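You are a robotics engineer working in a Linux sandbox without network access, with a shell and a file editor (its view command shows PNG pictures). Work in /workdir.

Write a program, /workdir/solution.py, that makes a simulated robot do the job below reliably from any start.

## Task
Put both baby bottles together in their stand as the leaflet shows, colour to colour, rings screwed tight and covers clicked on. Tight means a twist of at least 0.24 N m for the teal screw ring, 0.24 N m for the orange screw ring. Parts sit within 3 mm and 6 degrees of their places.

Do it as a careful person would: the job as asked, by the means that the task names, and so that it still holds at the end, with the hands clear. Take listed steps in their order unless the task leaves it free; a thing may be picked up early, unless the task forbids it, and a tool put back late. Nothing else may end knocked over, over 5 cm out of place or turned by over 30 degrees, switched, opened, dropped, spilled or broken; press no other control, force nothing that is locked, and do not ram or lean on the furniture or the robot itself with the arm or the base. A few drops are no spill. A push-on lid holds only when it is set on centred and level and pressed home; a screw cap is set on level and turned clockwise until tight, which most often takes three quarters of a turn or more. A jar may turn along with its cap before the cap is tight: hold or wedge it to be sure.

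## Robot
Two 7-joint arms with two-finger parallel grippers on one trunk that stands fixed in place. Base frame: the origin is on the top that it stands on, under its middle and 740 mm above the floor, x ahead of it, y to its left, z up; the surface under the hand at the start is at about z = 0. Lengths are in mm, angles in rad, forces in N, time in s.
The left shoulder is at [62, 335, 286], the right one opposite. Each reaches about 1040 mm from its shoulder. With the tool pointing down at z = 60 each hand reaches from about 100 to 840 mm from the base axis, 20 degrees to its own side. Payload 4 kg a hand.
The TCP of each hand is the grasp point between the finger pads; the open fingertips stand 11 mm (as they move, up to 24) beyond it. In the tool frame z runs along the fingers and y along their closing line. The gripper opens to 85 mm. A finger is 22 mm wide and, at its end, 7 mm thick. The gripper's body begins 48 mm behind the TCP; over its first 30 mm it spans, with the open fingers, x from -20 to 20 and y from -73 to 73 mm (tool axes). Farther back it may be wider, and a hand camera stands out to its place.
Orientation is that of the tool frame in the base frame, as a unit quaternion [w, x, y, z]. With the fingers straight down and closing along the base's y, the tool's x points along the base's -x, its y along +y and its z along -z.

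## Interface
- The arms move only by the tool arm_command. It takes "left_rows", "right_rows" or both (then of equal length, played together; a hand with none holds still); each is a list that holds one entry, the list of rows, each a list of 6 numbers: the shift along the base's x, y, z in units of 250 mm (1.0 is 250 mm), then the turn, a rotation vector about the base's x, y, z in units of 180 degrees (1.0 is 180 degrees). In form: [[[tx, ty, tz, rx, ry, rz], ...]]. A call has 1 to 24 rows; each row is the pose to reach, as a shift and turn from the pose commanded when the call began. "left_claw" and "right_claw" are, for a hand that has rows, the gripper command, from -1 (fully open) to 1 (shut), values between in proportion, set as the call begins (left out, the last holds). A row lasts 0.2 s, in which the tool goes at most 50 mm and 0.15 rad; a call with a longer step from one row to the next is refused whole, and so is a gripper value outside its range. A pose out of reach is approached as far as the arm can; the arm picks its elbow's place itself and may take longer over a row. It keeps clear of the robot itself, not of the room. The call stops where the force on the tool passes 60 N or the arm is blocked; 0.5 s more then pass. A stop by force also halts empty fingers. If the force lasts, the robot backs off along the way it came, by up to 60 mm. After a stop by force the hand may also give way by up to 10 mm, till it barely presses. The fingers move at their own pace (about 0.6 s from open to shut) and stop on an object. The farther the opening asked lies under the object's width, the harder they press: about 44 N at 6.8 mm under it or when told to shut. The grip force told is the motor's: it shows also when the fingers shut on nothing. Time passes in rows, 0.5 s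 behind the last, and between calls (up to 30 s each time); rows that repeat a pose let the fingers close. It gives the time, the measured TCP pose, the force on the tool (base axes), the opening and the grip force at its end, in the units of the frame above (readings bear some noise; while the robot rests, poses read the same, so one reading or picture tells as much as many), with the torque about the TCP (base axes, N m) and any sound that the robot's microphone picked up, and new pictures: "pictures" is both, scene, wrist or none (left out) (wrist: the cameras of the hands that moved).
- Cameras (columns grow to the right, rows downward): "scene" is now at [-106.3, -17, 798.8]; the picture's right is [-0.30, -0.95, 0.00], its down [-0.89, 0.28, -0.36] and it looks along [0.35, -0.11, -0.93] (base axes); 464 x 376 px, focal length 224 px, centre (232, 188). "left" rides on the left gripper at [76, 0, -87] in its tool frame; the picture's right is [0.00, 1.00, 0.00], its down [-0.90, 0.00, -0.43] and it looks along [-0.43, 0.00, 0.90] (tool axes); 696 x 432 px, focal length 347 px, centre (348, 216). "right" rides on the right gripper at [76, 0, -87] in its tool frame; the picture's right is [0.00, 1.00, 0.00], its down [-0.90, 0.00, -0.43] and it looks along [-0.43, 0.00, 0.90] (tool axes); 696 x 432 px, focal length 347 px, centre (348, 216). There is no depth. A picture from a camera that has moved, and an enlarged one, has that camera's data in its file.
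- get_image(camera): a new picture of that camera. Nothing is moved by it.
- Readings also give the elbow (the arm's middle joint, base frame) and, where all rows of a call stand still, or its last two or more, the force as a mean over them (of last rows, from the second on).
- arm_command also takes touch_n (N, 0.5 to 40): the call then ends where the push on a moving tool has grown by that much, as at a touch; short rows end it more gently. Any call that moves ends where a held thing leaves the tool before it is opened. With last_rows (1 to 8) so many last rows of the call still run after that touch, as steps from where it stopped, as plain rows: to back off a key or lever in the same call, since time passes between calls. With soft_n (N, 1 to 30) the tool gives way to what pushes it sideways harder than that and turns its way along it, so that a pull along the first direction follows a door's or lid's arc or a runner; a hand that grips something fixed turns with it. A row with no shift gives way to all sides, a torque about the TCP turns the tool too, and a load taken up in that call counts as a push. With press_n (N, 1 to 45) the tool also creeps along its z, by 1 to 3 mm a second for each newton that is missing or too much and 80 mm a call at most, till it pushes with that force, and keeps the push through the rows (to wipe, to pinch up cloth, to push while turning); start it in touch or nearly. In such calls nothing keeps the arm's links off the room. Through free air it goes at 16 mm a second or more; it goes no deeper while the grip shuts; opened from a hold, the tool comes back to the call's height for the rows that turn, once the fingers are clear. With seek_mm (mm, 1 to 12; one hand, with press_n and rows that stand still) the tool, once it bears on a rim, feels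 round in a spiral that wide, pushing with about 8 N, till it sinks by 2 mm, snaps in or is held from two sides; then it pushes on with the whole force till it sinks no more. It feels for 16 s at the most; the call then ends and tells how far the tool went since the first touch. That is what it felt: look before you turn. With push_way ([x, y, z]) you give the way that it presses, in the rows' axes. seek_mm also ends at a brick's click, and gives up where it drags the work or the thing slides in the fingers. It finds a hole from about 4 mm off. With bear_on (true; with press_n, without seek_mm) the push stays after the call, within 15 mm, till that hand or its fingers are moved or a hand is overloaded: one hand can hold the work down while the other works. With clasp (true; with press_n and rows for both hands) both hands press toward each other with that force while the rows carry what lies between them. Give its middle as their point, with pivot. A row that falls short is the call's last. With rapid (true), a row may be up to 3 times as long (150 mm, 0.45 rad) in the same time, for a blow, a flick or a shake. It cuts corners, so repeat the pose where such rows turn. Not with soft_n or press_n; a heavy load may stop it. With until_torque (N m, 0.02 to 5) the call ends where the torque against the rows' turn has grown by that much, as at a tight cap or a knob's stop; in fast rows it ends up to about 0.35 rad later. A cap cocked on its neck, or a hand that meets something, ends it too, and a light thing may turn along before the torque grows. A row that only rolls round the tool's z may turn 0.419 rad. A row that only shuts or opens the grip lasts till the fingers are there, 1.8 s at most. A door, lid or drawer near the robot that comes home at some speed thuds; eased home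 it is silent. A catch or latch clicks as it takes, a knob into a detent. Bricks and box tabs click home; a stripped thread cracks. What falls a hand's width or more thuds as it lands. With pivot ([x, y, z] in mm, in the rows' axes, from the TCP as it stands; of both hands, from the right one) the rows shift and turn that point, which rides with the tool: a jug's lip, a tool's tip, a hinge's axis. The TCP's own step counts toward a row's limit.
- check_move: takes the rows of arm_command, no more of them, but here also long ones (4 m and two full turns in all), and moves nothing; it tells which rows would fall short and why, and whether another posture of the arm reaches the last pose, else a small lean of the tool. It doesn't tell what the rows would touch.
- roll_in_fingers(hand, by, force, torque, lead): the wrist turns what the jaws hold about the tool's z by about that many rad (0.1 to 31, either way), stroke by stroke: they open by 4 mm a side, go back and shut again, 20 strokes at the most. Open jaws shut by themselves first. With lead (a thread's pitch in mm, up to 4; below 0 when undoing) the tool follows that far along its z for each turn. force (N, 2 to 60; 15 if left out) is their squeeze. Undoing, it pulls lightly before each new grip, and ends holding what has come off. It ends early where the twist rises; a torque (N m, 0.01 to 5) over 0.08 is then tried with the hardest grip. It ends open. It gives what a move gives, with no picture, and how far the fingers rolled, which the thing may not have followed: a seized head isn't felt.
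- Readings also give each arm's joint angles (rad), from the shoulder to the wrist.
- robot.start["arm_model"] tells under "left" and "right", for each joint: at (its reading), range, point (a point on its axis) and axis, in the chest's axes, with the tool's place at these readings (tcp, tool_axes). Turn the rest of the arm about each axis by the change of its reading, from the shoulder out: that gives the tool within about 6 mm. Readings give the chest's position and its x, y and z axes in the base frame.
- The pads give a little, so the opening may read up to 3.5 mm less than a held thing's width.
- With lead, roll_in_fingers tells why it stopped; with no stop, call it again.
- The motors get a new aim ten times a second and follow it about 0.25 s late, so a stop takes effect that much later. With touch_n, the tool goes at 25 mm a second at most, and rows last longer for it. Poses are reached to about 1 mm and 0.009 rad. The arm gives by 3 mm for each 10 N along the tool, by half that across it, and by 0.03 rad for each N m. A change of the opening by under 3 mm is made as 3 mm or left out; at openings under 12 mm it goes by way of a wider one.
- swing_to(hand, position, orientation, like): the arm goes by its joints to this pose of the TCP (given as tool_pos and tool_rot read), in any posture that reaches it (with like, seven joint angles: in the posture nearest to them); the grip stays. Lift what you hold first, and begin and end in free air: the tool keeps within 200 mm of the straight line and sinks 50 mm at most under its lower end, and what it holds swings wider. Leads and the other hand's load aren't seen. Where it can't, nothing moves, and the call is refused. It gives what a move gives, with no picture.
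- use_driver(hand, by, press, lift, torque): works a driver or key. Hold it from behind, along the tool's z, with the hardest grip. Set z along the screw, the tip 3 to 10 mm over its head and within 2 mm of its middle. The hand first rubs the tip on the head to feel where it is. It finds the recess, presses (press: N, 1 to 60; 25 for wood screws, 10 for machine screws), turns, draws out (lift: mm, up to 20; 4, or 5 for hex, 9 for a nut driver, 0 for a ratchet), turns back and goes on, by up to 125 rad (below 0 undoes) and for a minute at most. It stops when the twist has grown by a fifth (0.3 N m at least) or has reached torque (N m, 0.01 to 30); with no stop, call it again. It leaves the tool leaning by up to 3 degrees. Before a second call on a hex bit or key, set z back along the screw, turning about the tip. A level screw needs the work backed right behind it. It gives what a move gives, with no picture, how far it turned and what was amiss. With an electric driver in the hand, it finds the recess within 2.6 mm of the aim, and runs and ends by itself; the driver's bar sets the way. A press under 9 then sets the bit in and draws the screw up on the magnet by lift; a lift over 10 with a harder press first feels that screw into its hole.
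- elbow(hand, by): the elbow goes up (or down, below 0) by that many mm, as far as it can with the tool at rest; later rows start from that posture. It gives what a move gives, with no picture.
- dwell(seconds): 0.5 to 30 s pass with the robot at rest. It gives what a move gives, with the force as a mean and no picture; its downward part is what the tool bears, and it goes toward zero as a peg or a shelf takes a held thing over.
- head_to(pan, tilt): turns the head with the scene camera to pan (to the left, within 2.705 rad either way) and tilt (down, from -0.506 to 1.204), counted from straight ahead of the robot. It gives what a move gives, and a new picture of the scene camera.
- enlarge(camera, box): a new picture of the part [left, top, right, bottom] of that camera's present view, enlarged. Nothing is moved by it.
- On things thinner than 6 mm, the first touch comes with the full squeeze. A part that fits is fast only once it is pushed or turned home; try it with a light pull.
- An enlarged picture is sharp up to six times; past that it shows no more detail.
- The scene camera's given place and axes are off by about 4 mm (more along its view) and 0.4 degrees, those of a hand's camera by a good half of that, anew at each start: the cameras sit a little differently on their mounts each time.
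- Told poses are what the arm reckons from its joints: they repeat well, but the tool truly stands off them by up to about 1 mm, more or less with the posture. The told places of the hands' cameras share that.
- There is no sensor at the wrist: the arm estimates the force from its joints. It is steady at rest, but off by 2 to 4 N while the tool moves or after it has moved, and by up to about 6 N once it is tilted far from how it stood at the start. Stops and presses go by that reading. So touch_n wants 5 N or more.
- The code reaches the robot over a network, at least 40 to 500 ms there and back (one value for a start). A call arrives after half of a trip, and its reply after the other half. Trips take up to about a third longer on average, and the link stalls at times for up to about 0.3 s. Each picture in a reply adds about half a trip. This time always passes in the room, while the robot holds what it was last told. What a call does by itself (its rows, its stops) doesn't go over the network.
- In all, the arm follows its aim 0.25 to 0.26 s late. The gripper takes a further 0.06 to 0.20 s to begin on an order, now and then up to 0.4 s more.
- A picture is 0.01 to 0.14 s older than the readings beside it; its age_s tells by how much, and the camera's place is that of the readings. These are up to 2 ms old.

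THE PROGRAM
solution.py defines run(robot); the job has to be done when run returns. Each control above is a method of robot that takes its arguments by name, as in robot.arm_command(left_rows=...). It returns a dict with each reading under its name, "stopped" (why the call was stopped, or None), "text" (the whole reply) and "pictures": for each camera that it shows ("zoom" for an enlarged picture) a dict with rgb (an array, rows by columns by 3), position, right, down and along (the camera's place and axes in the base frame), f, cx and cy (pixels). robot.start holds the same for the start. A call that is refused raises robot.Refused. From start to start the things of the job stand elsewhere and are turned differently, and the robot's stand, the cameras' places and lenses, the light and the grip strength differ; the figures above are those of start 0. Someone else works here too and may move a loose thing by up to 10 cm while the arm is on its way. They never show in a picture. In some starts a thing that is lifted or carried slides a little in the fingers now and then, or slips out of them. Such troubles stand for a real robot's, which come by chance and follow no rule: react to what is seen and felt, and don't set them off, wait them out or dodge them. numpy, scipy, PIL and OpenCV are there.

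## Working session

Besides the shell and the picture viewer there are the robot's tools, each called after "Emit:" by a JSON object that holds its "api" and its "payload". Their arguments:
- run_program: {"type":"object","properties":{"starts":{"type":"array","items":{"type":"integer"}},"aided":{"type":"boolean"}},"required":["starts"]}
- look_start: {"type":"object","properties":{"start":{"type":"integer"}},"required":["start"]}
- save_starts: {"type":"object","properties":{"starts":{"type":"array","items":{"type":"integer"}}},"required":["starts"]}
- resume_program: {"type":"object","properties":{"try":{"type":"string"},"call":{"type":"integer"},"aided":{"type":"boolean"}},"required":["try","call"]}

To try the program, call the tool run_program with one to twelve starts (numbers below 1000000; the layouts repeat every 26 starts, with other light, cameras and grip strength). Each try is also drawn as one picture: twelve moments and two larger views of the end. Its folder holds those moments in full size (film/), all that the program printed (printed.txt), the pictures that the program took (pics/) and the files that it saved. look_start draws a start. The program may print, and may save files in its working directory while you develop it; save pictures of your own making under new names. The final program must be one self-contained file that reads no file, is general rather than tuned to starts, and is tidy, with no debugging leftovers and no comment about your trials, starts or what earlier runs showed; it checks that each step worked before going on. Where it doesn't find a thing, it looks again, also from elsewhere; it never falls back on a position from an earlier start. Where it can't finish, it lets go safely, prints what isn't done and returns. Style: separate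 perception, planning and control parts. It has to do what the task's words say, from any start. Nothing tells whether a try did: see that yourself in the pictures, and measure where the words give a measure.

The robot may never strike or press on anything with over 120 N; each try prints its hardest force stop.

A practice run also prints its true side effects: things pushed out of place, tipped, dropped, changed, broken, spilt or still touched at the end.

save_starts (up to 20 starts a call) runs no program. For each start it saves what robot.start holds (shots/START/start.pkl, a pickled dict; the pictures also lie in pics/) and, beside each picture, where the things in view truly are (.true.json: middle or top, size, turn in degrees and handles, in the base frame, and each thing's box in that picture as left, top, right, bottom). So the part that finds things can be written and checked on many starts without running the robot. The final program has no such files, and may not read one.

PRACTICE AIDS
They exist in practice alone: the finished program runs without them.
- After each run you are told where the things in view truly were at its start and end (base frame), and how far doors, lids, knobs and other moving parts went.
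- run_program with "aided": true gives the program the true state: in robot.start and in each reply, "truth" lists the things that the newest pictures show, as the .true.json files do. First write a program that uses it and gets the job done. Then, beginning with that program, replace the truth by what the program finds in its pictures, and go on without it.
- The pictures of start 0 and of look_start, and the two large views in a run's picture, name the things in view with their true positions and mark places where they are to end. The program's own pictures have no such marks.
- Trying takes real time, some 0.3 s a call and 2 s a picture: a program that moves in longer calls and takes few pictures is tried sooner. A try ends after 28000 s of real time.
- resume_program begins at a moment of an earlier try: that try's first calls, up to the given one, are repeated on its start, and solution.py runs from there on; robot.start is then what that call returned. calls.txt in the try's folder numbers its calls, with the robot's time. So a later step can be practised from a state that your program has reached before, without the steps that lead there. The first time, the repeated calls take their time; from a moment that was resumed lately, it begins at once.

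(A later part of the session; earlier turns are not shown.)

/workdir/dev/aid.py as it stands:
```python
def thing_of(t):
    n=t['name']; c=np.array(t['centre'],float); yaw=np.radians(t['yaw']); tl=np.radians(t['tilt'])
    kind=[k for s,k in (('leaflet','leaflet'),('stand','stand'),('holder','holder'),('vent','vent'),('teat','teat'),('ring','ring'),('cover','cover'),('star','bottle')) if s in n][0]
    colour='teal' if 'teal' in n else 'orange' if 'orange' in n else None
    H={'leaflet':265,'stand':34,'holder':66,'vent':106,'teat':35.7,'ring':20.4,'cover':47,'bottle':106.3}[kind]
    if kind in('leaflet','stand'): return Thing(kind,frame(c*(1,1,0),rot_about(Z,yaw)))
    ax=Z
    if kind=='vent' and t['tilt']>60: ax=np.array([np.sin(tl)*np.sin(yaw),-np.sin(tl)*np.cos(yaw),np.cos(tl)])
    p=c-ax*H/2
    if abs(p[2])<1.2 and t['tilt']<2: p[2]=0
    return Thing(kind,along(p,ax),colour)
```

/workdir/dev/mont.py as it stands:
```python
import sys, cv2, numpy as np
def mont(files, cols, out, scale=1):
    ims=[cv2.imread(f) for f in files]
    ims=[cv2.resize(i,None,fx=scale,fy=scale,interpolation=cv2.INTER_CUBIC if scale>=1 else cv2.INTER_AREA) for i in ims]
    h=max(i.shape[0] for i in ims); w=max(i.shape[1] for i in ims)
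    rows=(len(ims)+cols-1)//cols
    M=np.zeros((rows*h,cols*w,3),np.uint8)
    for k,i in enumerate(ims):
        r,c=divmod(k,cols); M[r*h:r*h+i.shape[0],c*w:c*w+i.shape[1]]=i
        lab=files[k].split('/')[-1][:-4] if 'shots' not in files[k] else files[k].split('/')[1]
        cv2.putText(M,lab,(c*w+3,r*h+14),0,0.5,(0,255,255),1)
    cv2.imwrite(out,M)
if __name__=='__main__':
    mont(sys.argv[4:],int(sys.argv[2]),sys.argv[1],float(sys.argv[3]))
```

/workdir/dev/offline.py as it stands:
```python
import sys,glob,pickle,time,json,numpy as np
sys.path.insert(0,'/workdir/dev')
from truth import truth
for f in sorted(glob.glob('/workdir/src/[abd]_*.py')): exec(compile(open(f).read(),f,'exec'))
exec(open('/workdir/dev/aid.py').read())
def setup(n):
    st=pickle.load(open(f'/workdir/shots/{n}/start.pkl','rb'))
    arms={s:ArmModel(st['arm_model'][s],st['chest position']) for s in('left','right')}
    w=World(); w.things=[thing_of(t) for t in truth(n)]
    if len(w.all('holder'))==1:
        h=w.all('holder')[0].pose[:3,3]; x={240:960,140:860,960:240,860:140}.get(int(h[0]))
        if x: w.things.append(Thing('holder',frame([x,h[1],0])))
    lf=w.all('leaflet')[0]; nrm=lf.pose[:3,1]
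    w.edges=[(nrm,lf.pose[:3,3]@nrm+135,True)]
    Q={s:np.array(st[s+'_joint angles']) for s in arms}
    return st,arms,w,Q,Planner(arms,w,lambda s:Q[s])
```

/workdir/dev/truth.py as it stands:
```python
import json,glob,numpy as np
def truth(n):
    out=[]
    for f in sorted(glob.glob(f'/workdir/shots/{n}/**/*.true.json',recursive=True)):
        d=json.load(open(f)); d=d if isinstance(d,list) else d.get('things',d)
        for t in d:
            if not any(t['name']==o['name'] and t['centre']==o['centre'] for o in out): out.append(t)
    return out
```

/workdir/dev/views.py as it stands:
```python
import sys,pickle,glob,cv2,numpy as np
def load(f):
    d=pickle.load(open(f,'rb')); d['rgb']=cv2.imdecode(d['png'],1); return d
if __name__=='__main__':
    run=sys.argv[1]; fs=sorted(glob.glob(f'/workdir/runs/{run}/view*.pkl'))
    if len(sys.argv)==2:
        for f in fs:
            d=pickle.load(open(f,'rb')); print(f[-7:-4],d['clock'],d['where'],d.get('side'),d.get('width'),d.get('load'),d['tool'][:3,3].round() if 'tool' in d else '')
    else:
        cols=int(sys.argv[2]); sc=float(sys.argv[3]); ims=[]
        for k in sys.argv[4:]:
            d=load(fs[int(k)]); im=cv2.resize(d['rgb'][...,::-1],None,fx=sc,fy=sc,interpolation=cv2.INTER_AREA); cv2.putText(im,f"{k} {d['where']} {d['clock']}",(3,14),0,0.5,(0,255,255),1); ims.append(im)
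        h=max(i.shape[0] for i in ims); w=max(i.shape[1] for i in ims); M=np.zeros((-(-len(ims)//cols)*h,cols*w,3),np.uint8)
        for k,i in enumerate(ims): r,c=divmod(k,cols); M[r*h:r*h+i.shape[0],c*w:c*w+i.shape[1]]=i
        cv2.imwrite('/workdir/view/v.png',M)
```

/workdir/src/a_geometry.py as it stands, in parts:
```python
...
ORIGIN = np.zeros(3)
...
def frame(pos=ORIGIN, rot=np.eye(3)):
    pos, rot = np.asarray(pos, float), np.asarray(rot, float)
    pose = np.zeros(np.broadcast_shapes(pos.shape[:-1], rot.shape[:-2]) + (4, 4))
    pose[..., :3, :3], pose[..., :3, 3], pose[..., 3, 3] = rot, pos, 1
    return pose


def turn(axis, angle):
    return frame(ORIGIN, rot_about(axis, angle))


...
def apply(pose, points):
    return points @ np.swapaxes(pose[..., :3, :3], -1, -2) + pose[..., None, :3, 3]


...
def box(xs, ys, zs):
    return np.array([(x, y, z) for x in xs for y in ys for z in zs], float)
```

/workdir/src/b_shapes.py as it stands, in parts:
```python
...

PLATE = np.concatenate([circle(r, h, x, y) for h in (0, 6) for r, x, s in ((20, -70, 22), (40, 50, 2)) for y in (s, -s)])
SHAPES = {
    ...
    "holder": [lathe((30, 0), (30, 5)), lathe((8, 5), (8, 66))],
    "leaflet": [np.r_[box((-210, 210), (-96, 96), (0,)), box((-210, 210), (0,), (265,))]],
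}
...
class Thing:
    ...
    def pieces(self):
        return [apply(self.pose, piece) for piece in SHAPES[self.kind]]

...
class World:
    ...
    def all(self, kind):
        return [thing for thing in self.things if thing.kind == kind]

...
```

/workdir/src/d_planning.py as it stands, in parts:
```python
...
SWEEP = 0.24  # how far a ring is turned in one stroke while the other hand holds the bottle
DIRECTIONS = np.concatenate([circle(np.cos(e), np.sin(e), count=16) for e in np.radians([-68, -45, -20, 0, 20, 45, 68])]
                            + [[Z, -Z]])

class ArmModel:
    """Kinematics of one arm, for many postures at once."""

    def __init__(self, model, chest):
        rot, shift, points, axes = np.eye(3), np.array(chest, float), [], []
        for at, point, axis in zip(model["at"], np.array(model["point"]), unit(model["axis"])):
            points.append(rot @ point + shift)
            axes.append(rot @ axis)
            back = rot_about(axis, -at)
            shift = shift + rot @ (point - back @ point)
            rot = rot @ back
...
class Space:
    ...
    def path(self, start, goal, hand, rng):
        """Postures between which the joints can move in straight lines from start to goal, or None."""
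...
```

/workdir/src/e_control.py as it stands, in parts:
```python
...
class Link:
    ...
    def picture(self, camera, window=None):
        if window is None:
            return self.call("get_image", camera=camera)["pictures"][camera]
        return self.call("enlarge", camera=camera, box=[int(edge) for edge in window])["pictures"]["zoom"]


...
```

View /workdir/view/v.png

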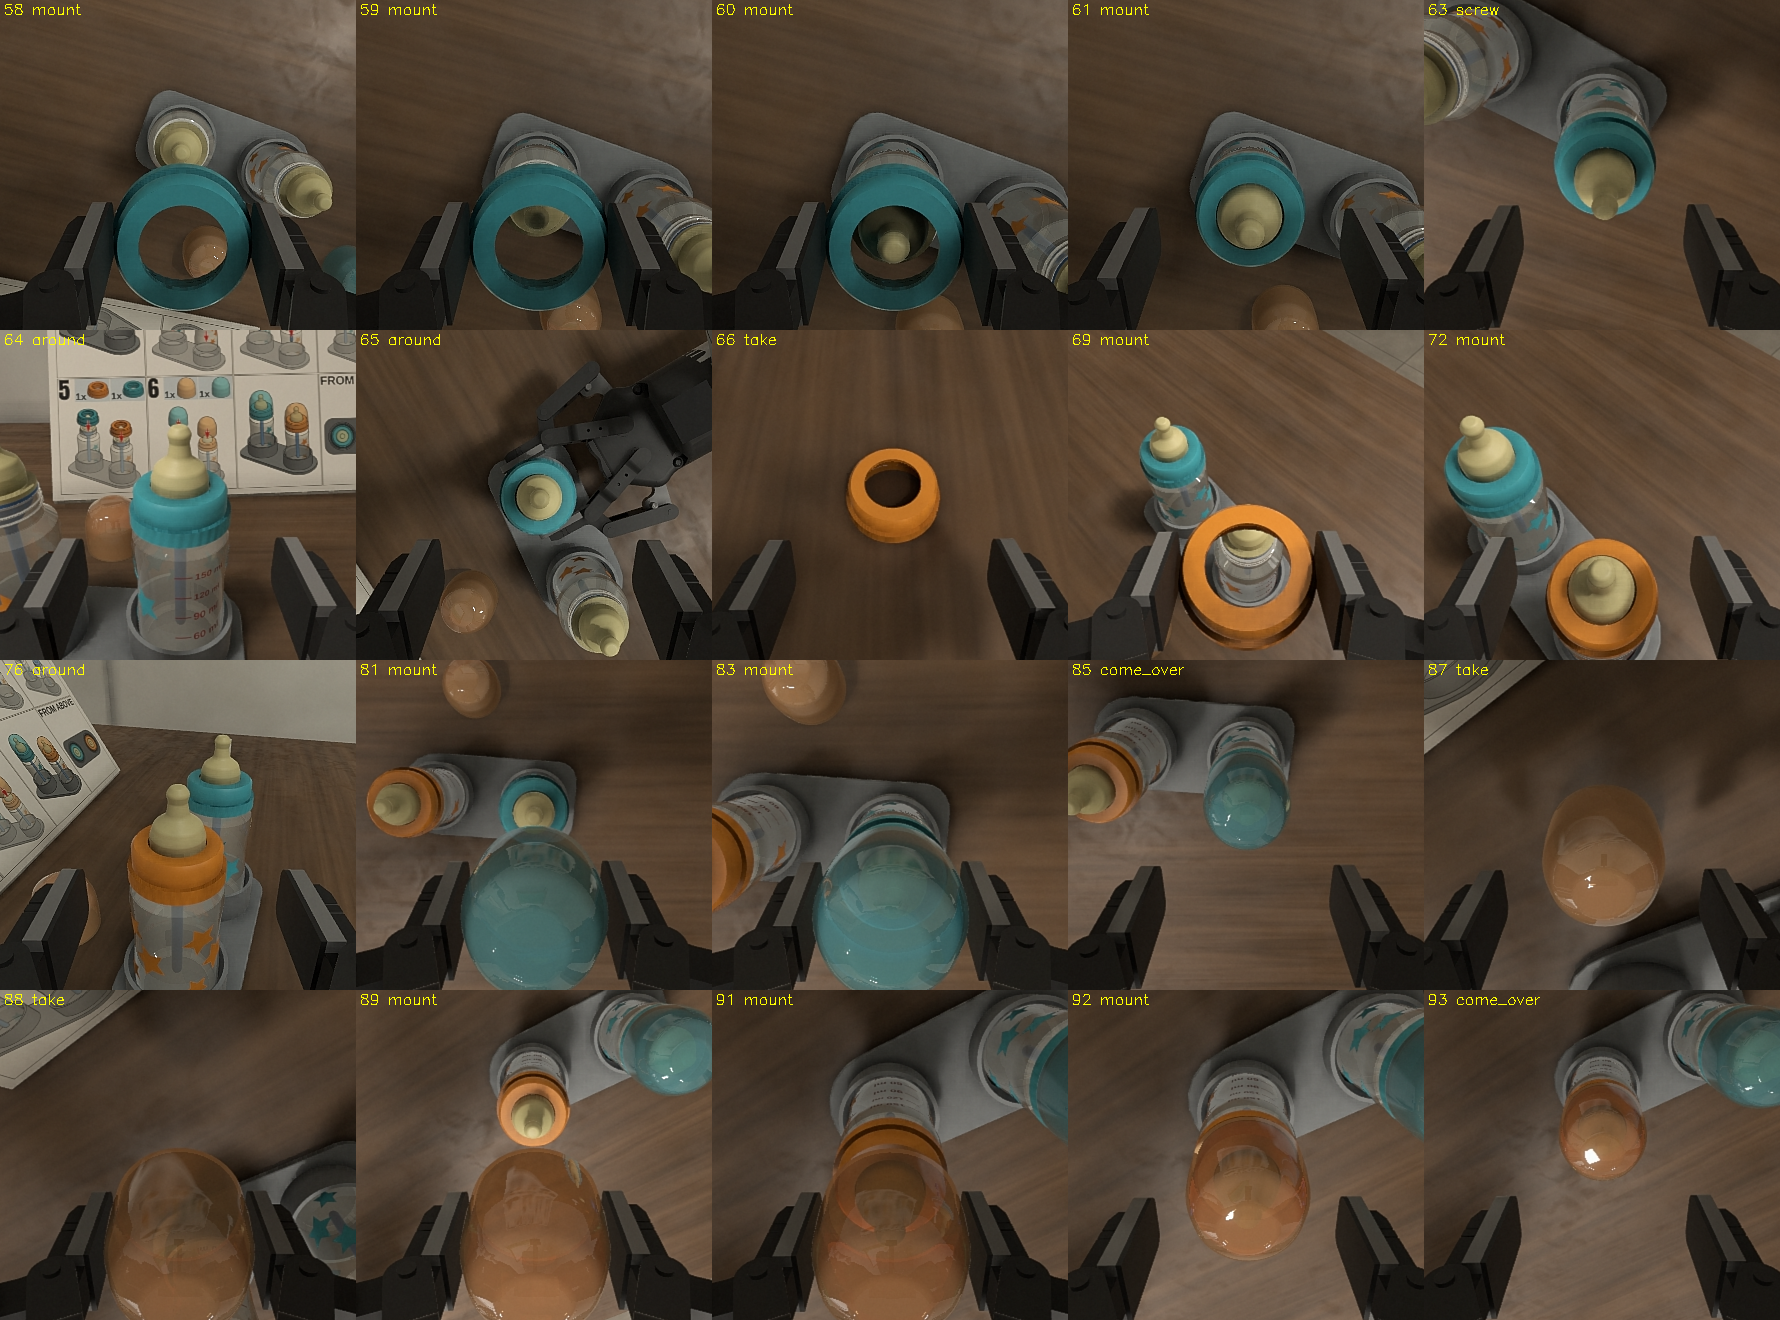

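```bash
cd /workdir; python3 - <<'E'
import sys,pickle,json; sys.path.insert(0,'/workdir/dev')
from truth import truth
import numpy as np
for n in range(26):
    T=truth(n); st=pickle.load(open(f'shots/{n}/start.pkl','rb')); p=st['pictures']['scene']
    lf=[t for t in T if 'leaflet' in t['name']][0]
    xs=np.array([t['centre'] for t in T if 'leaflet' not in t['name'] and 'holder' not in t['name']])
    print(n,lf['centre'][:2],lf['yaw'],[t['centre'][:2] for t in T if 'holder' in t['name']],np.round(p['position']),p['f'],st['head pan, tilt'],xs.min(0)[:2],xs.max(0)[:2],len(T), st['pictures']['left']['f'],st['pictures']['right']['f'])
print(sorted({t['name'] for n in range(26) for t in truth(n)}))
print(json.load(open('shots/0/pics/000_scene.true.json'))[:2] if isinstance(json.load(open('shots/0/pics/000_scene.true.json')),list) else str(json.load(open('shots/0/pics/000_scene.true.json')))[:1500])
E
```

```text
0 [539.0, -225.0] -93.0 [[275.0, 160.0]] [-106.  -17.  799.] 224.2 [-0.307, 1.201] [  80. -365.] [409. 222.] 12 347.0 347.0
1 [533.0, 291.0] 0.0 [[240.0, -25.0]] [-84.  -6. 820.] 221.9 [-0.084, 0.892] [ 237. -254.] [824. 115.] 13 347.0 347.0
2 [600.0, 200.0] 1.0 [[140.0, -25.0]] [-88.  -1. 813.] 194.7 [-0.01, 0.977] [ 126. -240.] [888. 122.] 13 347.0 347.0
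3 [721.0, 231.0] 3.0 [[240.0, -25.0]] [-85. -11. 818.] 237.5 [-0.143, 0.916] [ 305. -317.] [1001.   51.] 13 347.0 347.0
4 [678.0, 289.0] -2.0 [[240.0, -25.0]] [-91.  -8. 811.] 179.1 [-0.115, 1.009] [ 131. -274.] [842. 132.] 13 347.0 347.0
5 [573.0, 275.0] 2.0 [[140.0, -25.0]] [-88. -10. 814.] 178.4 [-0.14, 0.97] [  39. -250.] [788.  94.] 13 347.0 347.0
6 [602.0, -275.0] -174.0 [] [-103.   16.  801.] 175.8 [0.271, 1.164] [  37. -122.] [900. 206.] 12 347.0 347.0
7 [475.0, -303.0] -177.0 [[140.0, 25.0]] [-93.  18. 811.] 231.6 [0.26, 1.012] [109. -71.] [997. 245.] 13 347.0 347.0
8 [492.0, -283.0] -171.0 [[140.0, 25.0]] [-82.   3. 822.] 218.0 [0.037, 0.86] [ 251. -127.] [982. 175.] 13 347.0 347.0
9 [704.0, -252.0] -175.0 [[240.0, 25.0]] [-84.   7. 819.] 176.7 [0.089, 0.902] [ 225. -141.] [871. 261.] 13 347.0 347.0
10 [484.0, 292.0] 2.0 [[240.0, -25.0]] [-83. -12. 821.] 222.3 [-0.154, 0.871] [ 196. -221.] [834. 115.] 13 347.0 347.0
11 [699.0, 302.0] 2.0 [[240.0, -25.0]] [-83.  11. 821.] 197.4 [0.14, 0.871] [ 288. -221.] [939. 124.] 13 347.0 347.0
12 [662.0, 253.0] -9.0 [[240.0, -25.0]] [-95. -26. 811.] 200.5 [-0.387, 1.007] [ 314. -265.] [926.  48.] 13 347.0 347.0
13 [584.0, -290.0] -173.0 [[240.0, 25.0]] [-96.  -5. 805.] 214.6 [-0.082, 1.094] [ 124. -133.] [789. 239.] 13 347.0 347.0
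14 [584.0, 292.0] -3.0 [[240.0, -25.0]] [-98. -21. 807.] 213.5 [-0.328, 1.07] [ 306. -281.] [819. 130.] 13 347.0 347.0
15 [623.0, -60.0] -83.0 [[325.0, 310.0], [325.0, -410.0]] [-101.  -17.  803.] 189.2 [-0.283, 1.129] [ 120. -477.] [430. 245.] 14 347.0 347.0
16 [471.0, 257.0] 14.0 [[240.0, -25.0]] [-91. -24. 814.] 219.9 [-0.34, 0.96] [ 183. -178.] [857.  67.] 13 347.0 347.0
17 [521.0, 251.0] -7.0 [[190.0, -25.0]] [-92. -10. 810.] 180.9 [-0.14, 1.023] [  99. -247.] [767.  63.] 13 347.0 347.0
18 [573.0, 278.0] 1.0 [[190.0, -25.0]] [-87.  -2. 814.] 195.5 [-0.033, 0.96] [ 256. -260.] [812.  70.] 13 347.0 347.0
19 [499.0, -254.0] 172.0 [[240.0, 25.0]] [-95.  -6. 806.] 216.9 [-0.098, 1.073] [ 99. -69.] [846. 200.] 13 347.0 347.0
20 [454.0, -277.0] 173.0 [[140.0, 25.0]] [-90.  -1. 812.] 215.4 [-0.01, 1.0] [ 110. -160.] [974. 206.] 13 347.0 347.0
21 [558.0, -16.0] -129.0 [[590.0, 414.0], [81.0, -95.0]] [-99.  16. 804.] 189.7 [0.262, 1.114] [  61. -201.] [584. 590.] 14 347.0 347.0
22 [454.0, 269.0] -1.0 [[140.0, -25.0]] [-92.   8. 810.] 235.5 [0.122, 1.028] [ 122. -216.] [951.  60.] 13 347.0 347.0
23 [639.0, -200.0] -90.0 [[325.0, 210.0], [325.0, -510.0]] [-100.  -17.  804.] 218.6 [-0.278, 1.119] [  94. -335.] [468. 261.] 13 347.0 347.0
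24 [584.0, -251.0] 177.0 [[140.0, 25.0]] [-93.  32. 817.] 174.2 [0.452, 0.93] [132. -39.] [782. 259.] 13 347.0 347.0
25 [596.0, 104.0] -92.0 [[325.0, -310.0], [325.0, 410.0]] [-101.   -1.  801.] 227.3 [-0.019, 1.164] [ 165. -393.] [487. 464.] 14 347.0 347.0
['bottle leaflet', 'bottle stand', 'bottle teat', 'orange bottle cover', 'orange screw ring', 'orange star bottle', 'teal bottle cover', 'teal screw ring', 'teal star bottle', 'tube holder', 'vent tube']
{'time_s': 0.0, 'things': [{'name': 'bottle stand', 'centre': [215.0, -200.0, 17.0], 'size': [180.0, 84.0, 34.0], 'yaw': -90.0, 'tilt': 0, 'foot_top_z': [0.0, 34.0], 'box': [227, 162, 274, 192]}, {'name': 'teal star bottle', 'centre': [375.0, -69.0, 53.0], 'size': [54.0, 54.0, 106.0], 'yaw': -165.0, 'tilt': 0, 'foot_top_z': [0.0, 106.0], 'box': [199, 133, 215, 157]}, {'name': 'vent tube', 'centre': [166.0, 222.0, 12.0], 'size': [38.0, 38.0, 106.0], 'yaw': -155.0, 'tilt': 80, 'foot_top_z': [-16.0, 40.0], 'box': [130, 211, 158, 232]}, {'name': 'bottle teat', 'centre': [138.0, 22.0, 18.0], 'size': [38.0, 38.0, 36.0], 'yaw': 102.0, 'tilt': 0, 'foot_top_z': [0.0, 36.0], 'box': [196, 207, 206, 217]}, {'name': 'orange star bottle', 'centre': [362.0, -223.0, 53.0], 'size': [54.0, 54.0, 106.0], 'yaw': 35.0, 'tilt': 0, 'foot_top_z': [0.0, 106.0], 'box': [238, 125, 253, 150]}, {'name': 'bottle teat', 'centre': [179.0, -70.0, 18.0], 'size': [38.0, 38.0, 36.0], 'yaw': 166.0, 'tilt': 0, 'foot_top_z': [0.0, 36.0], 'box': [217, 190, 227, 200]}, {'name': 'teal screw ring', 'centre': [211.0, 26.0, 10.0], 'size': [53.0, 53.0, 20.0], 'yaw': -94.0, 'tilt': 0, 'foot_top_z': [0.0, 20.0], 'box': [188, 187, 202, 201]}, {'name': 'teal bottle cover', 'centre': [409.0, 153.0, 24.0], 'size': [54.0, 54.0, 47.0], 'yaw': 97.0, 'tilt': 0, 'foot_top_z':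 [0.0, 47.0], 'box': [144, 150, 159, 166]}, {'name': 'orange screw ring', 'centre': [275.0, -365.0, 10.0], 'size': [53.0, 53.0, 20.0], 'yaw': -11.0, 'tilt': 0,
```

```bash
cd /workdir; cat > dev/stats.py <<'E'
import sys,glob,pickle,json,numpy as np,cv2
sys.path.insert(0,'/workdir/dev')
for f in sorted(glob.glob('/workdir/src/[ab]_*.py')): exec(open(f).read())
exec(open('/workdir/dev/aid.py').read())
from views import load
OPP=np.array([[1/3,1,0],[1/3,-1,-1],[1/3,0,1]])
def proj(p,P):
    l=(P-p['position'])@np.c_[p['right'],p['down'],p['along']]; return np.array([p['cx'],p['cy']])-.5+p['f']*l[:,:2]/np.maximum(l[:,2:],1)
def mask(p,t):
    m=np.zeros(p['rgb'].shape[:2],np.uint8)
    for pc in t.pieces(): cv2.fillConvexPoly(m,cv2.convexHull(np.clip(proj(p,pc),-9999,9999).round().astype(np.int32)),1)
    return m
rows=[]
def add(p,truth,tag):
    c=np.log(p['rgb']+12.)@OPP; th=[thing_of(t) for t in truth]; ms=[mask(p,t) for t in th]; tot=np.sum(ms,axis=0) if ms else 0
    for t,m in zip(th,ms):
        if t.kind=='leaflet': continue
        k=max(1,int(np.sqrt(m.sum())/8)); inn=(cv2.erode(m,np.ones((2*k+1,2*k+1),np.uint8))>0)&(tot==1)
        out=(cv2.dilate(m,np.ones((12*k+1,)*2,np.uint8))>0)&(cv2.dilate(m,np.ones((6*k+1,)*2,np.uint8))==0)&(tot==0)
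        if inn.sum()<25 or out.sum()<25 or m[0].any() or m[-1].any() or m[:,0].any() or m[:,-1].any(): continue
        if p['rgb'].shape[1]>600 and np.nonzero(m)[0].max()>250: continue
        rows.append((str(t),tag,np.median(c[inn],axis=0),np.median(c[out],axis=0)))
for n in range(40):
    st=pickle.load(open(f'shots/{n}/start.pkl','rb'))
    for cam in('left','right'):
        add(st['pictures'][cam],json.load(open(f'shots/{n}/pics/000_{cam}.true.json'))['things'],(n,cam))
np.set_printoptions(precision=2,suppress=True)
B=np.array([r[3] for r in rows]); print('table',np.percentile(B,[5,25,50,75,95],axis=0).T)
for k in sorted({r[0] for r in rows}):
    D=np.array([r[2]-r[3] for r in rows if r[0]==k]); print(k,len(D),*np.percentile(D,[10,50,90],axis=0).T)
E
python3 dev/stats.py
```

```text
table [[ 4.17  4.31  4.42  4.53  4.66]
 [ 0.13  0.18  0.21  0.23  0.27]
 [-0.29 -0.26 -0.22 -0.18 -0.14]]
holder 1 [0.49 0.49 0.49] [-0.15 -0.15 -0.15] [0.11 0.11 0.11]
orange bottle 18 [-0.04  0.06  0.25] [-0.13 -0.09 -0.05] [0.01 0.07 0.12]
orange cover 14 [-0.03  0.24  0.36] [0.04 0.05 0.12] [-0.18 -0.1  -0.07]
orange ring 18 [-0.49 -0.39 -0.06] [0.17 0.21 0.22] [-0.54 -0.44 -0.22]
stand 17 [-0.15  0.07  0.16] [-0.23 -0.22 -0.17] [0.15 0.21 0.23]
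teal bottle 12 [-0.03  0.21  0.36] [-0.15 -0.14 -0.07] [0.03 0.11 0.15]
teal cover 21 [0.12 0.23 0.41] [-0.54 -0.49 -0.47] [0.17 0.2  0.25]
teal ring 16 [-0.5  -0.35 -0.12] [-0.77 -0.66 -0.53] [0.16 0.19 0.26]
teat 49 [0.05 0.44 0.67] [-0.16 -0.13 -0.08] [-0.17 -0.1  -0.05]
vent 13 [0.14 0.25 0.35] [-0.72 -0.66 -0.63] [0.52 0.57 0.62]
```

```bash
cd /workdir; cat > src/c_perception.py <<'E'
# ======================================================================================================================
# Perception: the shapes are fitted to the edges in the pictures
# ======================================================================================================================

OPPONENT = np.array([[1 / 3, 1, 0], [1 / 3, -1, -1], [1 / 3, 0, 1]])  # brightness, red over green, blue over green


class View:
    """A picture with its camera, and a mask of what the robot hides in it."""

    def __init__(self, picture, correction=ORIGIN):
        self.eye = np.array(picture["position"]) + correction
        self.axes = Rotation.from_matrix(np.c_[picture["right"], picture["down"], picture["along"]]).as_matrix()
        self.f, self.centre = picture["f"], np.array([picture["cx"], picture["cy"]]) - 0.5
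        self.colour = (np.log(picture["rgb"] + 12.0) @ OPPONENT).astype(np.float32)
        self.free = np.ones(self.colour.shape[:2], np.uint8)

    def project(self, points):
        local = (points - self.eye) @ self.axes
        return np.clip(self.centre + self.f * local[..., :2] / np.maximum(local[..., 2:], 1), -30000, 30000)

    def depth(self, points):
        return (points - self.eye) @ self.axes[:, 2]

    def paint(self, image, pieces, value, margin=0):
        for piece in pieces:
            if self.depth(piece).max() > 10:
                hull = cv2.convexHull(self.project(piece).round().astype(np.int32))
                cv2.fillConvexPoly(image, hull, value)
                if margin:
                    cv2.polylines(image, [hull], True, value, 2 * margin + 1)
        return image

    def hide_balls(self, centres, radii):
        """Masks the hull of each two balls that follow one another."""
        balls = centres[:, None] + radii[:, None, None] * DIRECTIONS
        self.paint(self.free, np.concatenate([balls[1:], balls[:-1]], axis=1), 0)

    def read(self, image, pixels):
        """The values of an image at the pixels, which are 0 outside of it."""
        grid = pixels.astype(np.float32).reshape(len(pixels), -1, 2)
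        return cv2.remap(image, grid, None, cv2.INTER_LINEAR).reshape(pixels.shape[:-1] + image.shape[2:])


def plane_grid(centre, half, step, height=0.0):
    ticks = np.arange(-half, half + step / 2, step)
    x, y = np.meshgrid(centre[0] + ticks, centre[1] + ticks)
    return np.stack([x, y, np.full_like(x, height)], axis=-1)


def wood_votes(view):
    """An image that is 1 where the picture has the colour of the table top, -1 where not, and 0 where it is hidden."""
    warmth = cv2.GaussianBlur(view.colour[..., 1] - view.colour[..., 2], (0, 0), 1)
    pixels = view.project(plane_grid((300, 0), 250, 10))
    usual = np.median(view.read(warmth, pixels)[view.read(view.free, pixels) > 0])
    return np.where(warmth > usual - 0.17, 1, -1).astype(np.float32) * view.free


def find_table(view, votes):
    """The pose of the table top's middle, with x along its length."""
    def best(angles, step):
        found = []
        for angle in angles:
            pose = turn(Z, angle)
            grid = apply(pose, plane_grid(np.array([450, 0, 0]) @ pose[:3, :3], 1100, step))
            size = (round(TABLE[0] / step), round(TABLE[1] / step))
            sums = cv2.boxFilter(view.read(votes, view.project(grid)), -1, size, borderType=cv2.BORDER_CONSTANT)
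            middle = grid.reshape(-1, 3)[np.argmax(sums)] - pose[:3, :2] @ ((1 - np.array(size) % 2) * step / 2)
            found.append((sums.max(), angle, frame(middle) @ pose))
        return max(found, key=lambda option: option[0])[1:]

    angle, _ = best(np.radians(np.arange(0, 180, 5)), 20)
    return best(angle + np.radians(np.arange(-4, 4.1, 0.5)), 5)[1]


def find_leaflet(view, votes, table):
    """The leaflet, as the tent that best explains where the table top is covered."""
    top = view.paint(np.zeros_like(votes), [apply(table, TABLE_TOP)], 1)
    gains = np.where(votes > 0, -1, -votes * top)

    def gain(place):
        leaflet = Thing("leaflet", table @ frame([*place[:2], 0]) @ turn(Z, place[2]))
        return (view.paint(np.zeros_like(votes), leaflet.pieces(), 1) * gains).sum(), tuple(place), leaflet

    best = max(gain((x, y, 0)) for x in range(-400, 401, 50) for y in (-300, -240, -180, 180, 240, 300))
    for step in (24, 12, 12, 6):
        steps = box((-step, 0, step), (-step, 0, step), (-step / 200, 0, step / 200))
        best = max(gain(place) for place in best[1] + steps)
    return best[2]


E
python3 - <<'E'
import re
s=open('/workdir/src/b_shapes.py').read()
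s=s.replace('PLATE = np','TABLE = (1300, 830)\nTABLE_TOP = box((-TABLE[0] / 2, TABLE[0] / 2), (-TABLE[1] / 2, TABLE[1] / 2), (0,))\nPLATE = np')
open('/workdir/src/b_shapes.py','w').write(s)
d=open('/workdir/src/d_planning.py').read()
blk=d[d.index('DIRECTIONS ='):d.index('\n\nclass ArmModel')]
d=d.replace(blk,'')
open('/workdir/src/d_planning.py','w').write(d)
a=open('/workdir/src/a_geometry.py').read()
a=a.rstrip('\n')+'\n\n\n'+blk.rstrip('\n')+'\n\n\n'
open('/workdir/src/a_geometry.py','w').write(a)
E
sed -i 's#\[abd\]_#[abcd]_#' dev/offline.py
cat > dev/t_table.py <<'E'
import sys; sys.path.insert(0,'/workdir/dev')
from offline import *
ims=[]
for n in map(int,sys.argv[1:]):
    st,arms,w,Q,P=setup(n); p=st['pictures']['scene']; v=View(p); t0=time.process_time()
    for s in arms:
        c,r=arms[s].balls(Q[s],np.array([(0,0,-250,48),(0,0,-140,60),(0,0,-80,80),(0,0,0,55)],float)); sh=arms[s].shoulder
        v.hide_balls(np.r_[[sh*(1,1,0),sh],c[0]],np.r_[55,55,r])
    v.hide_balls(np.array([(0,0,0),(10,0,100),(-85,0,440.)]),np.array([55,60,28.]))
    votes=wood_votes(v); T=find_table(v,votes); L=find_leaflet(v,votes,T); lf=w.all('leaflet')[0].pose
    print(n,T[:2,3].round(),round(np.degrees(np.arctan2(T[1,0],T[0,0])),1),'leaflet err',(L.pose-lf)[:2,3].round(),round((np.degrees(np.arctan2(L.pose[1,0],L.pose[0,0])-np.arctan2(lf[1,0],lf[0,0]))+90)%180-90),round(time.process_time()-t0,1))
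    im=np.ascontiguousarray(p['rgb'][...,::-1]); im[votes==0]//=2
    for pc,col in ((apply(T,TABLE_TOP),(0,255,0)),(L.pieces()[0],(0,0,255))): cv2.polylines(im,[cv2.convexHull(v.project(pc).round().astype(np.int32))],True,col,1)
    cv2.imwrite(f'/workdir/view/t{n}.png',im)
E
OMP_NUM_THREADS=1 python3 dev/t_table.py $(seq 0 39); python3 dev/mont.py view/v.png 4 0.9 view/t{0,2,6,9,12,15,21,25}.png
```

```text
0 [ 301. -191.] 89.5 leaflet err [-4.  8.] 2 0.4
1 [588.   1.] -0.5 leaflet err [ 1. -7.] 1 0.3
2 [502.  23.] 0.5 leaflet err [ 6. 40.] 12 0.3
3 [602.   2.] 0.0 leaflet err [14. -6.] 0 0.3
4 [598.   6.] -0.5 leaflet err [4. 4.] 3 0.3
5 [502.   8.] 0.0 leaflet err [-0. 14.] 0 0.3
6 [503. -12.] 0.5 leaflet err [85.  1.] 1 0.3
7 [527.  10.] 1.5 leaflet err [61. -5.] -7 0.3
8 [573.  -1.] 0.5 leaflet err [ 9. -1.] -5 0.3
9 [706. -31.] -3.0 leaflet err [ 96. -24.] -18 0.3
10 [598.   1.] -0.5 leaflet err [4. 4.] 1 0.3
11 [602.  12.] 0.0 leaflet err [ 4. 22.] 5 0.3
12 [602.  -5.] 179.0 leaflet err [ 7. 11.] 8 0.3
13 [592.   2.] 0.0 leaflet err [ 82. -26.] -14 0.3
14 [608.   5.] -1.0 leaflet err [11.  7.] 5 0.3
15 [362. -57.] 90.0 leaflet err [ 10. -10.] -2 0.3
16 [608.  -2.] 0.0 leaflet err [ 6. -2.] 1 0.3
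17 [557.  -9.] -1.0 leaflet err [11.  4.] 1 0.3
18 [552.  -4.] -1.0 leaflet err [ 4. -7.] 0 0.3
19 [694.  43.] 9.5 leaflet err [104. -22.] 4 0.3
20 [508.  -2.] 0.0 leaflet err [ 98. -14.] 4 0.3
21 [358. 138.] 45.0 leaflet err [1. 7.] -1 0.3
22 [498.   7.] -1.0 leaflet err [ 4. 14.] 2 0.3
23 [ 348. -142.] 90.0 leaflet err [-4.  8.] -2 0.3
24 [522.   4.] 1.0 leaflet err [113.   6.] 14 0.3
25 [363.  48.] 89.5 leaflet err [19. -2.] 0 0.3
26 [ 302. -197.] 90.0 leaflet err [-2.  4.] 1 0.3
27 [593.   0.] -1.0 leaflet err [3. 4.] 2 0.3
28 [498.   8.] 0.0 leaflet err [ 4. 24.] 11 0.3
29 [608.   8.] 0.0 leaflet err [12. 10.] 2 0.3
30 [603.   5.] -1.0 leaflet err [ 4. 10.] 4 0.3
31 [502.   2.] 0.0 leaflet err [-0. 10.] 7 0.3
32 [502.  -2.] 0.0 leaflet err [ 14. -10.] -4 0.3
33 [502.   3.] 1.0 leaflet err [101.  -4.] -2 0.3
34 [594.  56.] 11.0 leaflet err [9. 3.] -1 0.3
35 [592.  -2.] 0.0 leaflet err [110.  -8.] 0 0.3
36 [602.   8.] 0.0 leaflet err [12.  4.] 1 0.3
37 [597.  -4.] -0.5 leaflet err [ 1. -2.] 3 0.3
38 [597. -15.] -1.0 leaflet err [4. 7.] 6 0.3
39 [592.  -2.] 0.0 leaflet err [ 32. -18.] -12 0.3
```

View /workdir/view/v.png

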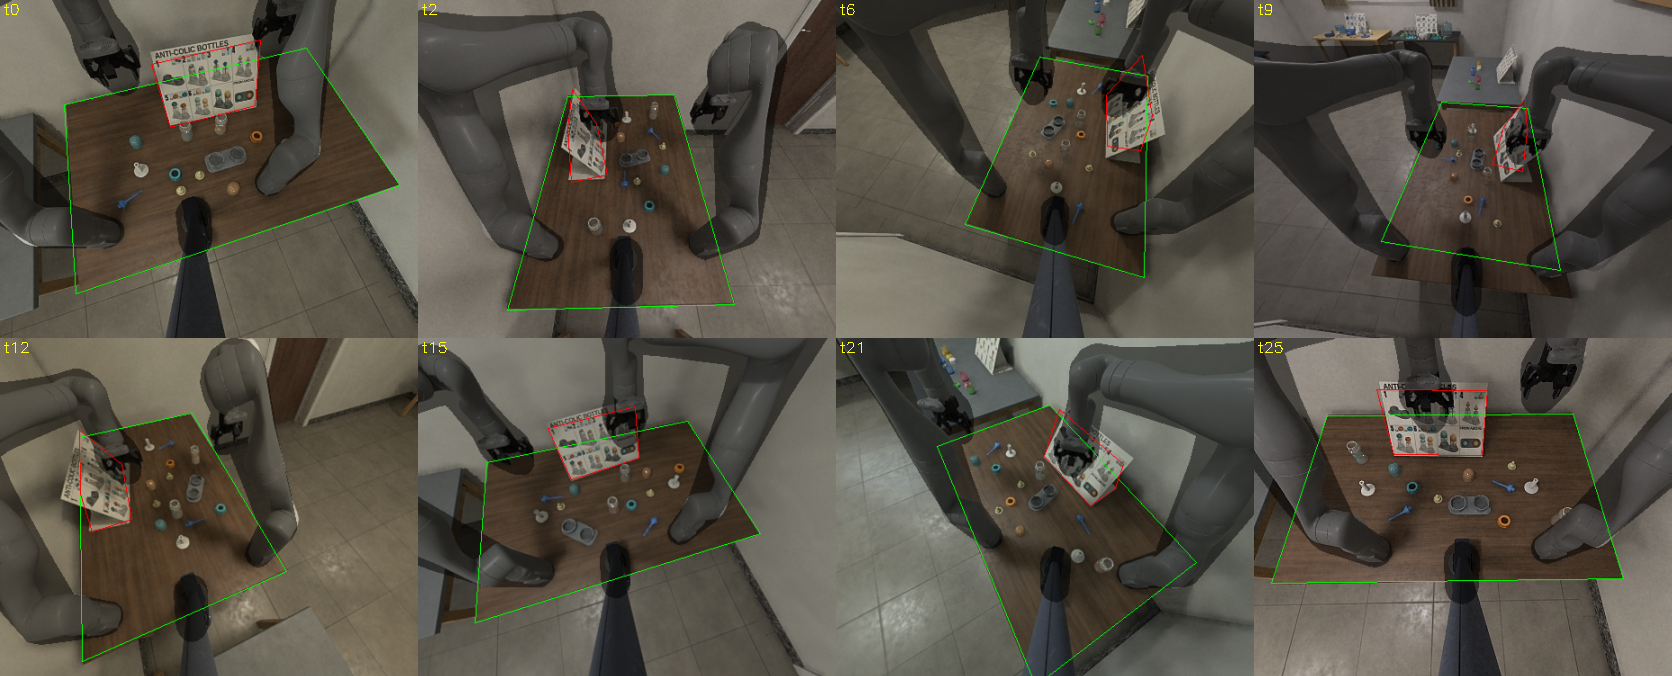

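```bash
cd /workdir; python3 - <<'E'
s=open('/workdir/src/b_shapes.py').read()
s=s.replace('box((-210, 210), (0,), (265,))]]','box((-210, 210), (38,), (265,))]]')
open('/workdir/src/b_shapes.py','w').write(s)
s=open('/workdir/src/c_perception.py').read()
s=s.replace('''        self.colour = (np.log(picture["rgb"] + 12.0) @ OPPONENT).astype(np.float32)
''','''        self.rgb = picture["rgb"].astype(np.float32)
''').replace('self.colour.shape[:2]','self.rgb.shape[:2]')
s=s.replace('''    warmth = cv2.GaussianBlur(view.colour[..., 1] - view.colour[..., 2], (0, 0), 1)
''','''    smooth = cv2.GaussianBlur(view.rgb, (0, 0), 1) + 1
    warmth = np.log(smooth[..., 0] / smooth[..., 2])
''').replace('usual - 0.17','usual - 0.22')
s=s.replace('''table @ frame([*place[:2], 0]) @ turn(Z, place[2]))''','''table @ frame([*place[:2], 0]) @ turn(Z, place[2] + np.pi * (place[1] < 0)))''')
open('/workdir/src/c_perception.py','w').write(s)
E
OMP_NUM_THREADS=1 python3 dev/t_table.py $(seq 0 39) | paste - - ; python3 dev/mont.py view/v.png 4 0.9 view/t{0,2,6,9,12,19,34,24}.png
```

```text
0 [ 301. -191.] 89.5 leaflet err [-4.  6.] 1 0.4	1 [583.   1.] -0.5 leaflet err [-4. -7.] 1 0.4
2 [507.  23.] 0.5 leaflet err [ 6. 28.] 3 0.4	3 [602.   2.] 0.0 leaflet err [14. -0.] 6 0.4
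4 [593.   5.] -1.0 leaflet err [2. 3.] 3 0.4	5 [503.   7.] -0.5 leaflet err [-0.  7.] 3 0.4
6 [503. -12.] 0.5 leaflet err [91.  1.] 0 0.4	7 [527.  10.] 1.5 leaflet err [110.   2.] -2 0.4
8 [573.  -1.] 0.5 leaflet err [59.  5.] -3 0.4	9 [711. -37.] -2.0 leaflet err [ 75. -15.] -14 0.4
10 [598.   1.] -0.5 leaflet err [ 4. -2.] 1 0.4	11 [602.  14.] 0.5 leaflet err [ 1. 25.] 5 0.4
12 [597.  -4.] -0.5 leaflet err [  6. -11.] 3 0.4	13 [466.  19.] 4.5 leaflet err [ 88. -12.] -15 0.4
14 [603.   6.] -0.5 leaflet err [9. 2.] 1 0.3	15 [362. -52.] 90.0 leaflet err [10. -5.] 2 0.3
16 [608.  -2.] 0.0 leaflet err [ 6. -2.] 1 0.4	17 [557.  -3.] -0.5 leaflet err [ 7. -2.] 0 0.4
18 [552.  -4.] -1.0 leaflet err [ 8. -7.] 1 0.4	19 [695.  38.] 10.5 leaflet err [107. -11.] 3 0.4
20 [508.  -1.] 1.0 leaflet err [ 91. -12.] -2 0.3	21 [357. 137.] 45.5 leaflet err [-3.  3.] 0 0.4
22 [498.   7.] -1.0 leaflet err [4. 2.] 0 0.4	23 [ 351. -142.] 89.5 leaflet err [-6. -0.] -2 0.3
24 [522.   4.] 1.5 leaflet err [100.  50.] 20 0.3	25 [363.  48.] 89.5 leaflet err [13. -2.] 0 0.4
26 [ 302. -197.] 90.0 leaflet err [-8.  4.] 1 0.4	27 [593.   0.] -1.0 leaflet err [3. 4.] 4 0.4
28 [498.   8.] 0.0 leaflet err [-2. -0.] 1 0.4	29 [602.   9.] 0.5 leaflet err [11.  1.] 3 0.4
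30 [603.   4.] -1.5 leaflet err [8. 7.] 2 0.4	31 [502.   2.] 0.0 leaflet err [-2. -8.] 3 0.4
32 [503.  -2.] 0.5 leaflet err [91. 11.] 1 0.4	33 [886. 449.] 89.5 leaflet err [ 768. 1035.] 71 0.3
34 [598.  60.] 12.0 leaflet err [64.  2.] -7 0.3	35 [517.  -4.] -1.0 leaflet err [104.   3.] -1 0.3
36 [602.   8.] 0.0 leaflet err [6. 4.] 1 0.3	37 [592.  -4.] -0.5 leaflet err [ 2. -2.] 3 0.3
38 [597. -15.] -1.0 leaflet err [  8. -11.] 1 0.3	39 [573.  -1.] 0.5 leaflet err [ 59. -10.] -10 0.3
```

View /workdir/view/v.png

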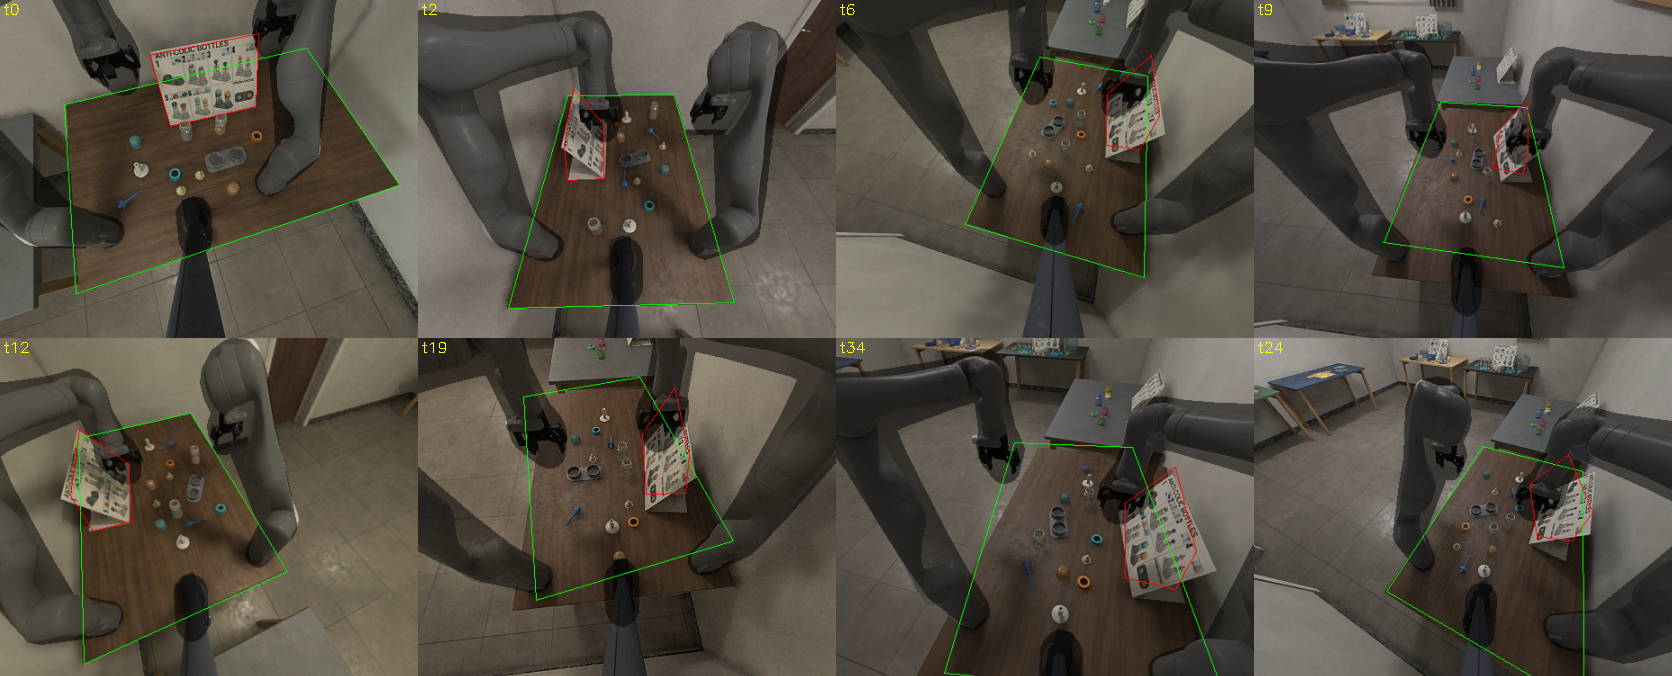

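```bash
cd /workdir; python3 - <<'E'
import pickle,numpy as np,cv2
rows=[]
for n in (9,19,33,34):
    p=pickle.load(open(f'shots/{n}/start.pkl','rb'))['pictures']['scene']; s=cv2.GaussianBlur(p['rgb'].astype(np.float32),(0,0),1)+1
    u=np.log(s[...,0]/s[...,1]); v=np.log(s[...,1]/s[...,2])
    cm=lambda a:cv2.applyColorMap(np.clip((a+0.1)*255/0.55,0,255).astype(np.uint8),cv2.COLORMAP_TURBO)
    rows.append(np.vstack([cm(u),cm(v)]))
cv2.imwrite('view/v.png',cv2.resize(np.hstack(rows),None,fx=.85,fy=.85))
E
```

```text
(no output)
```

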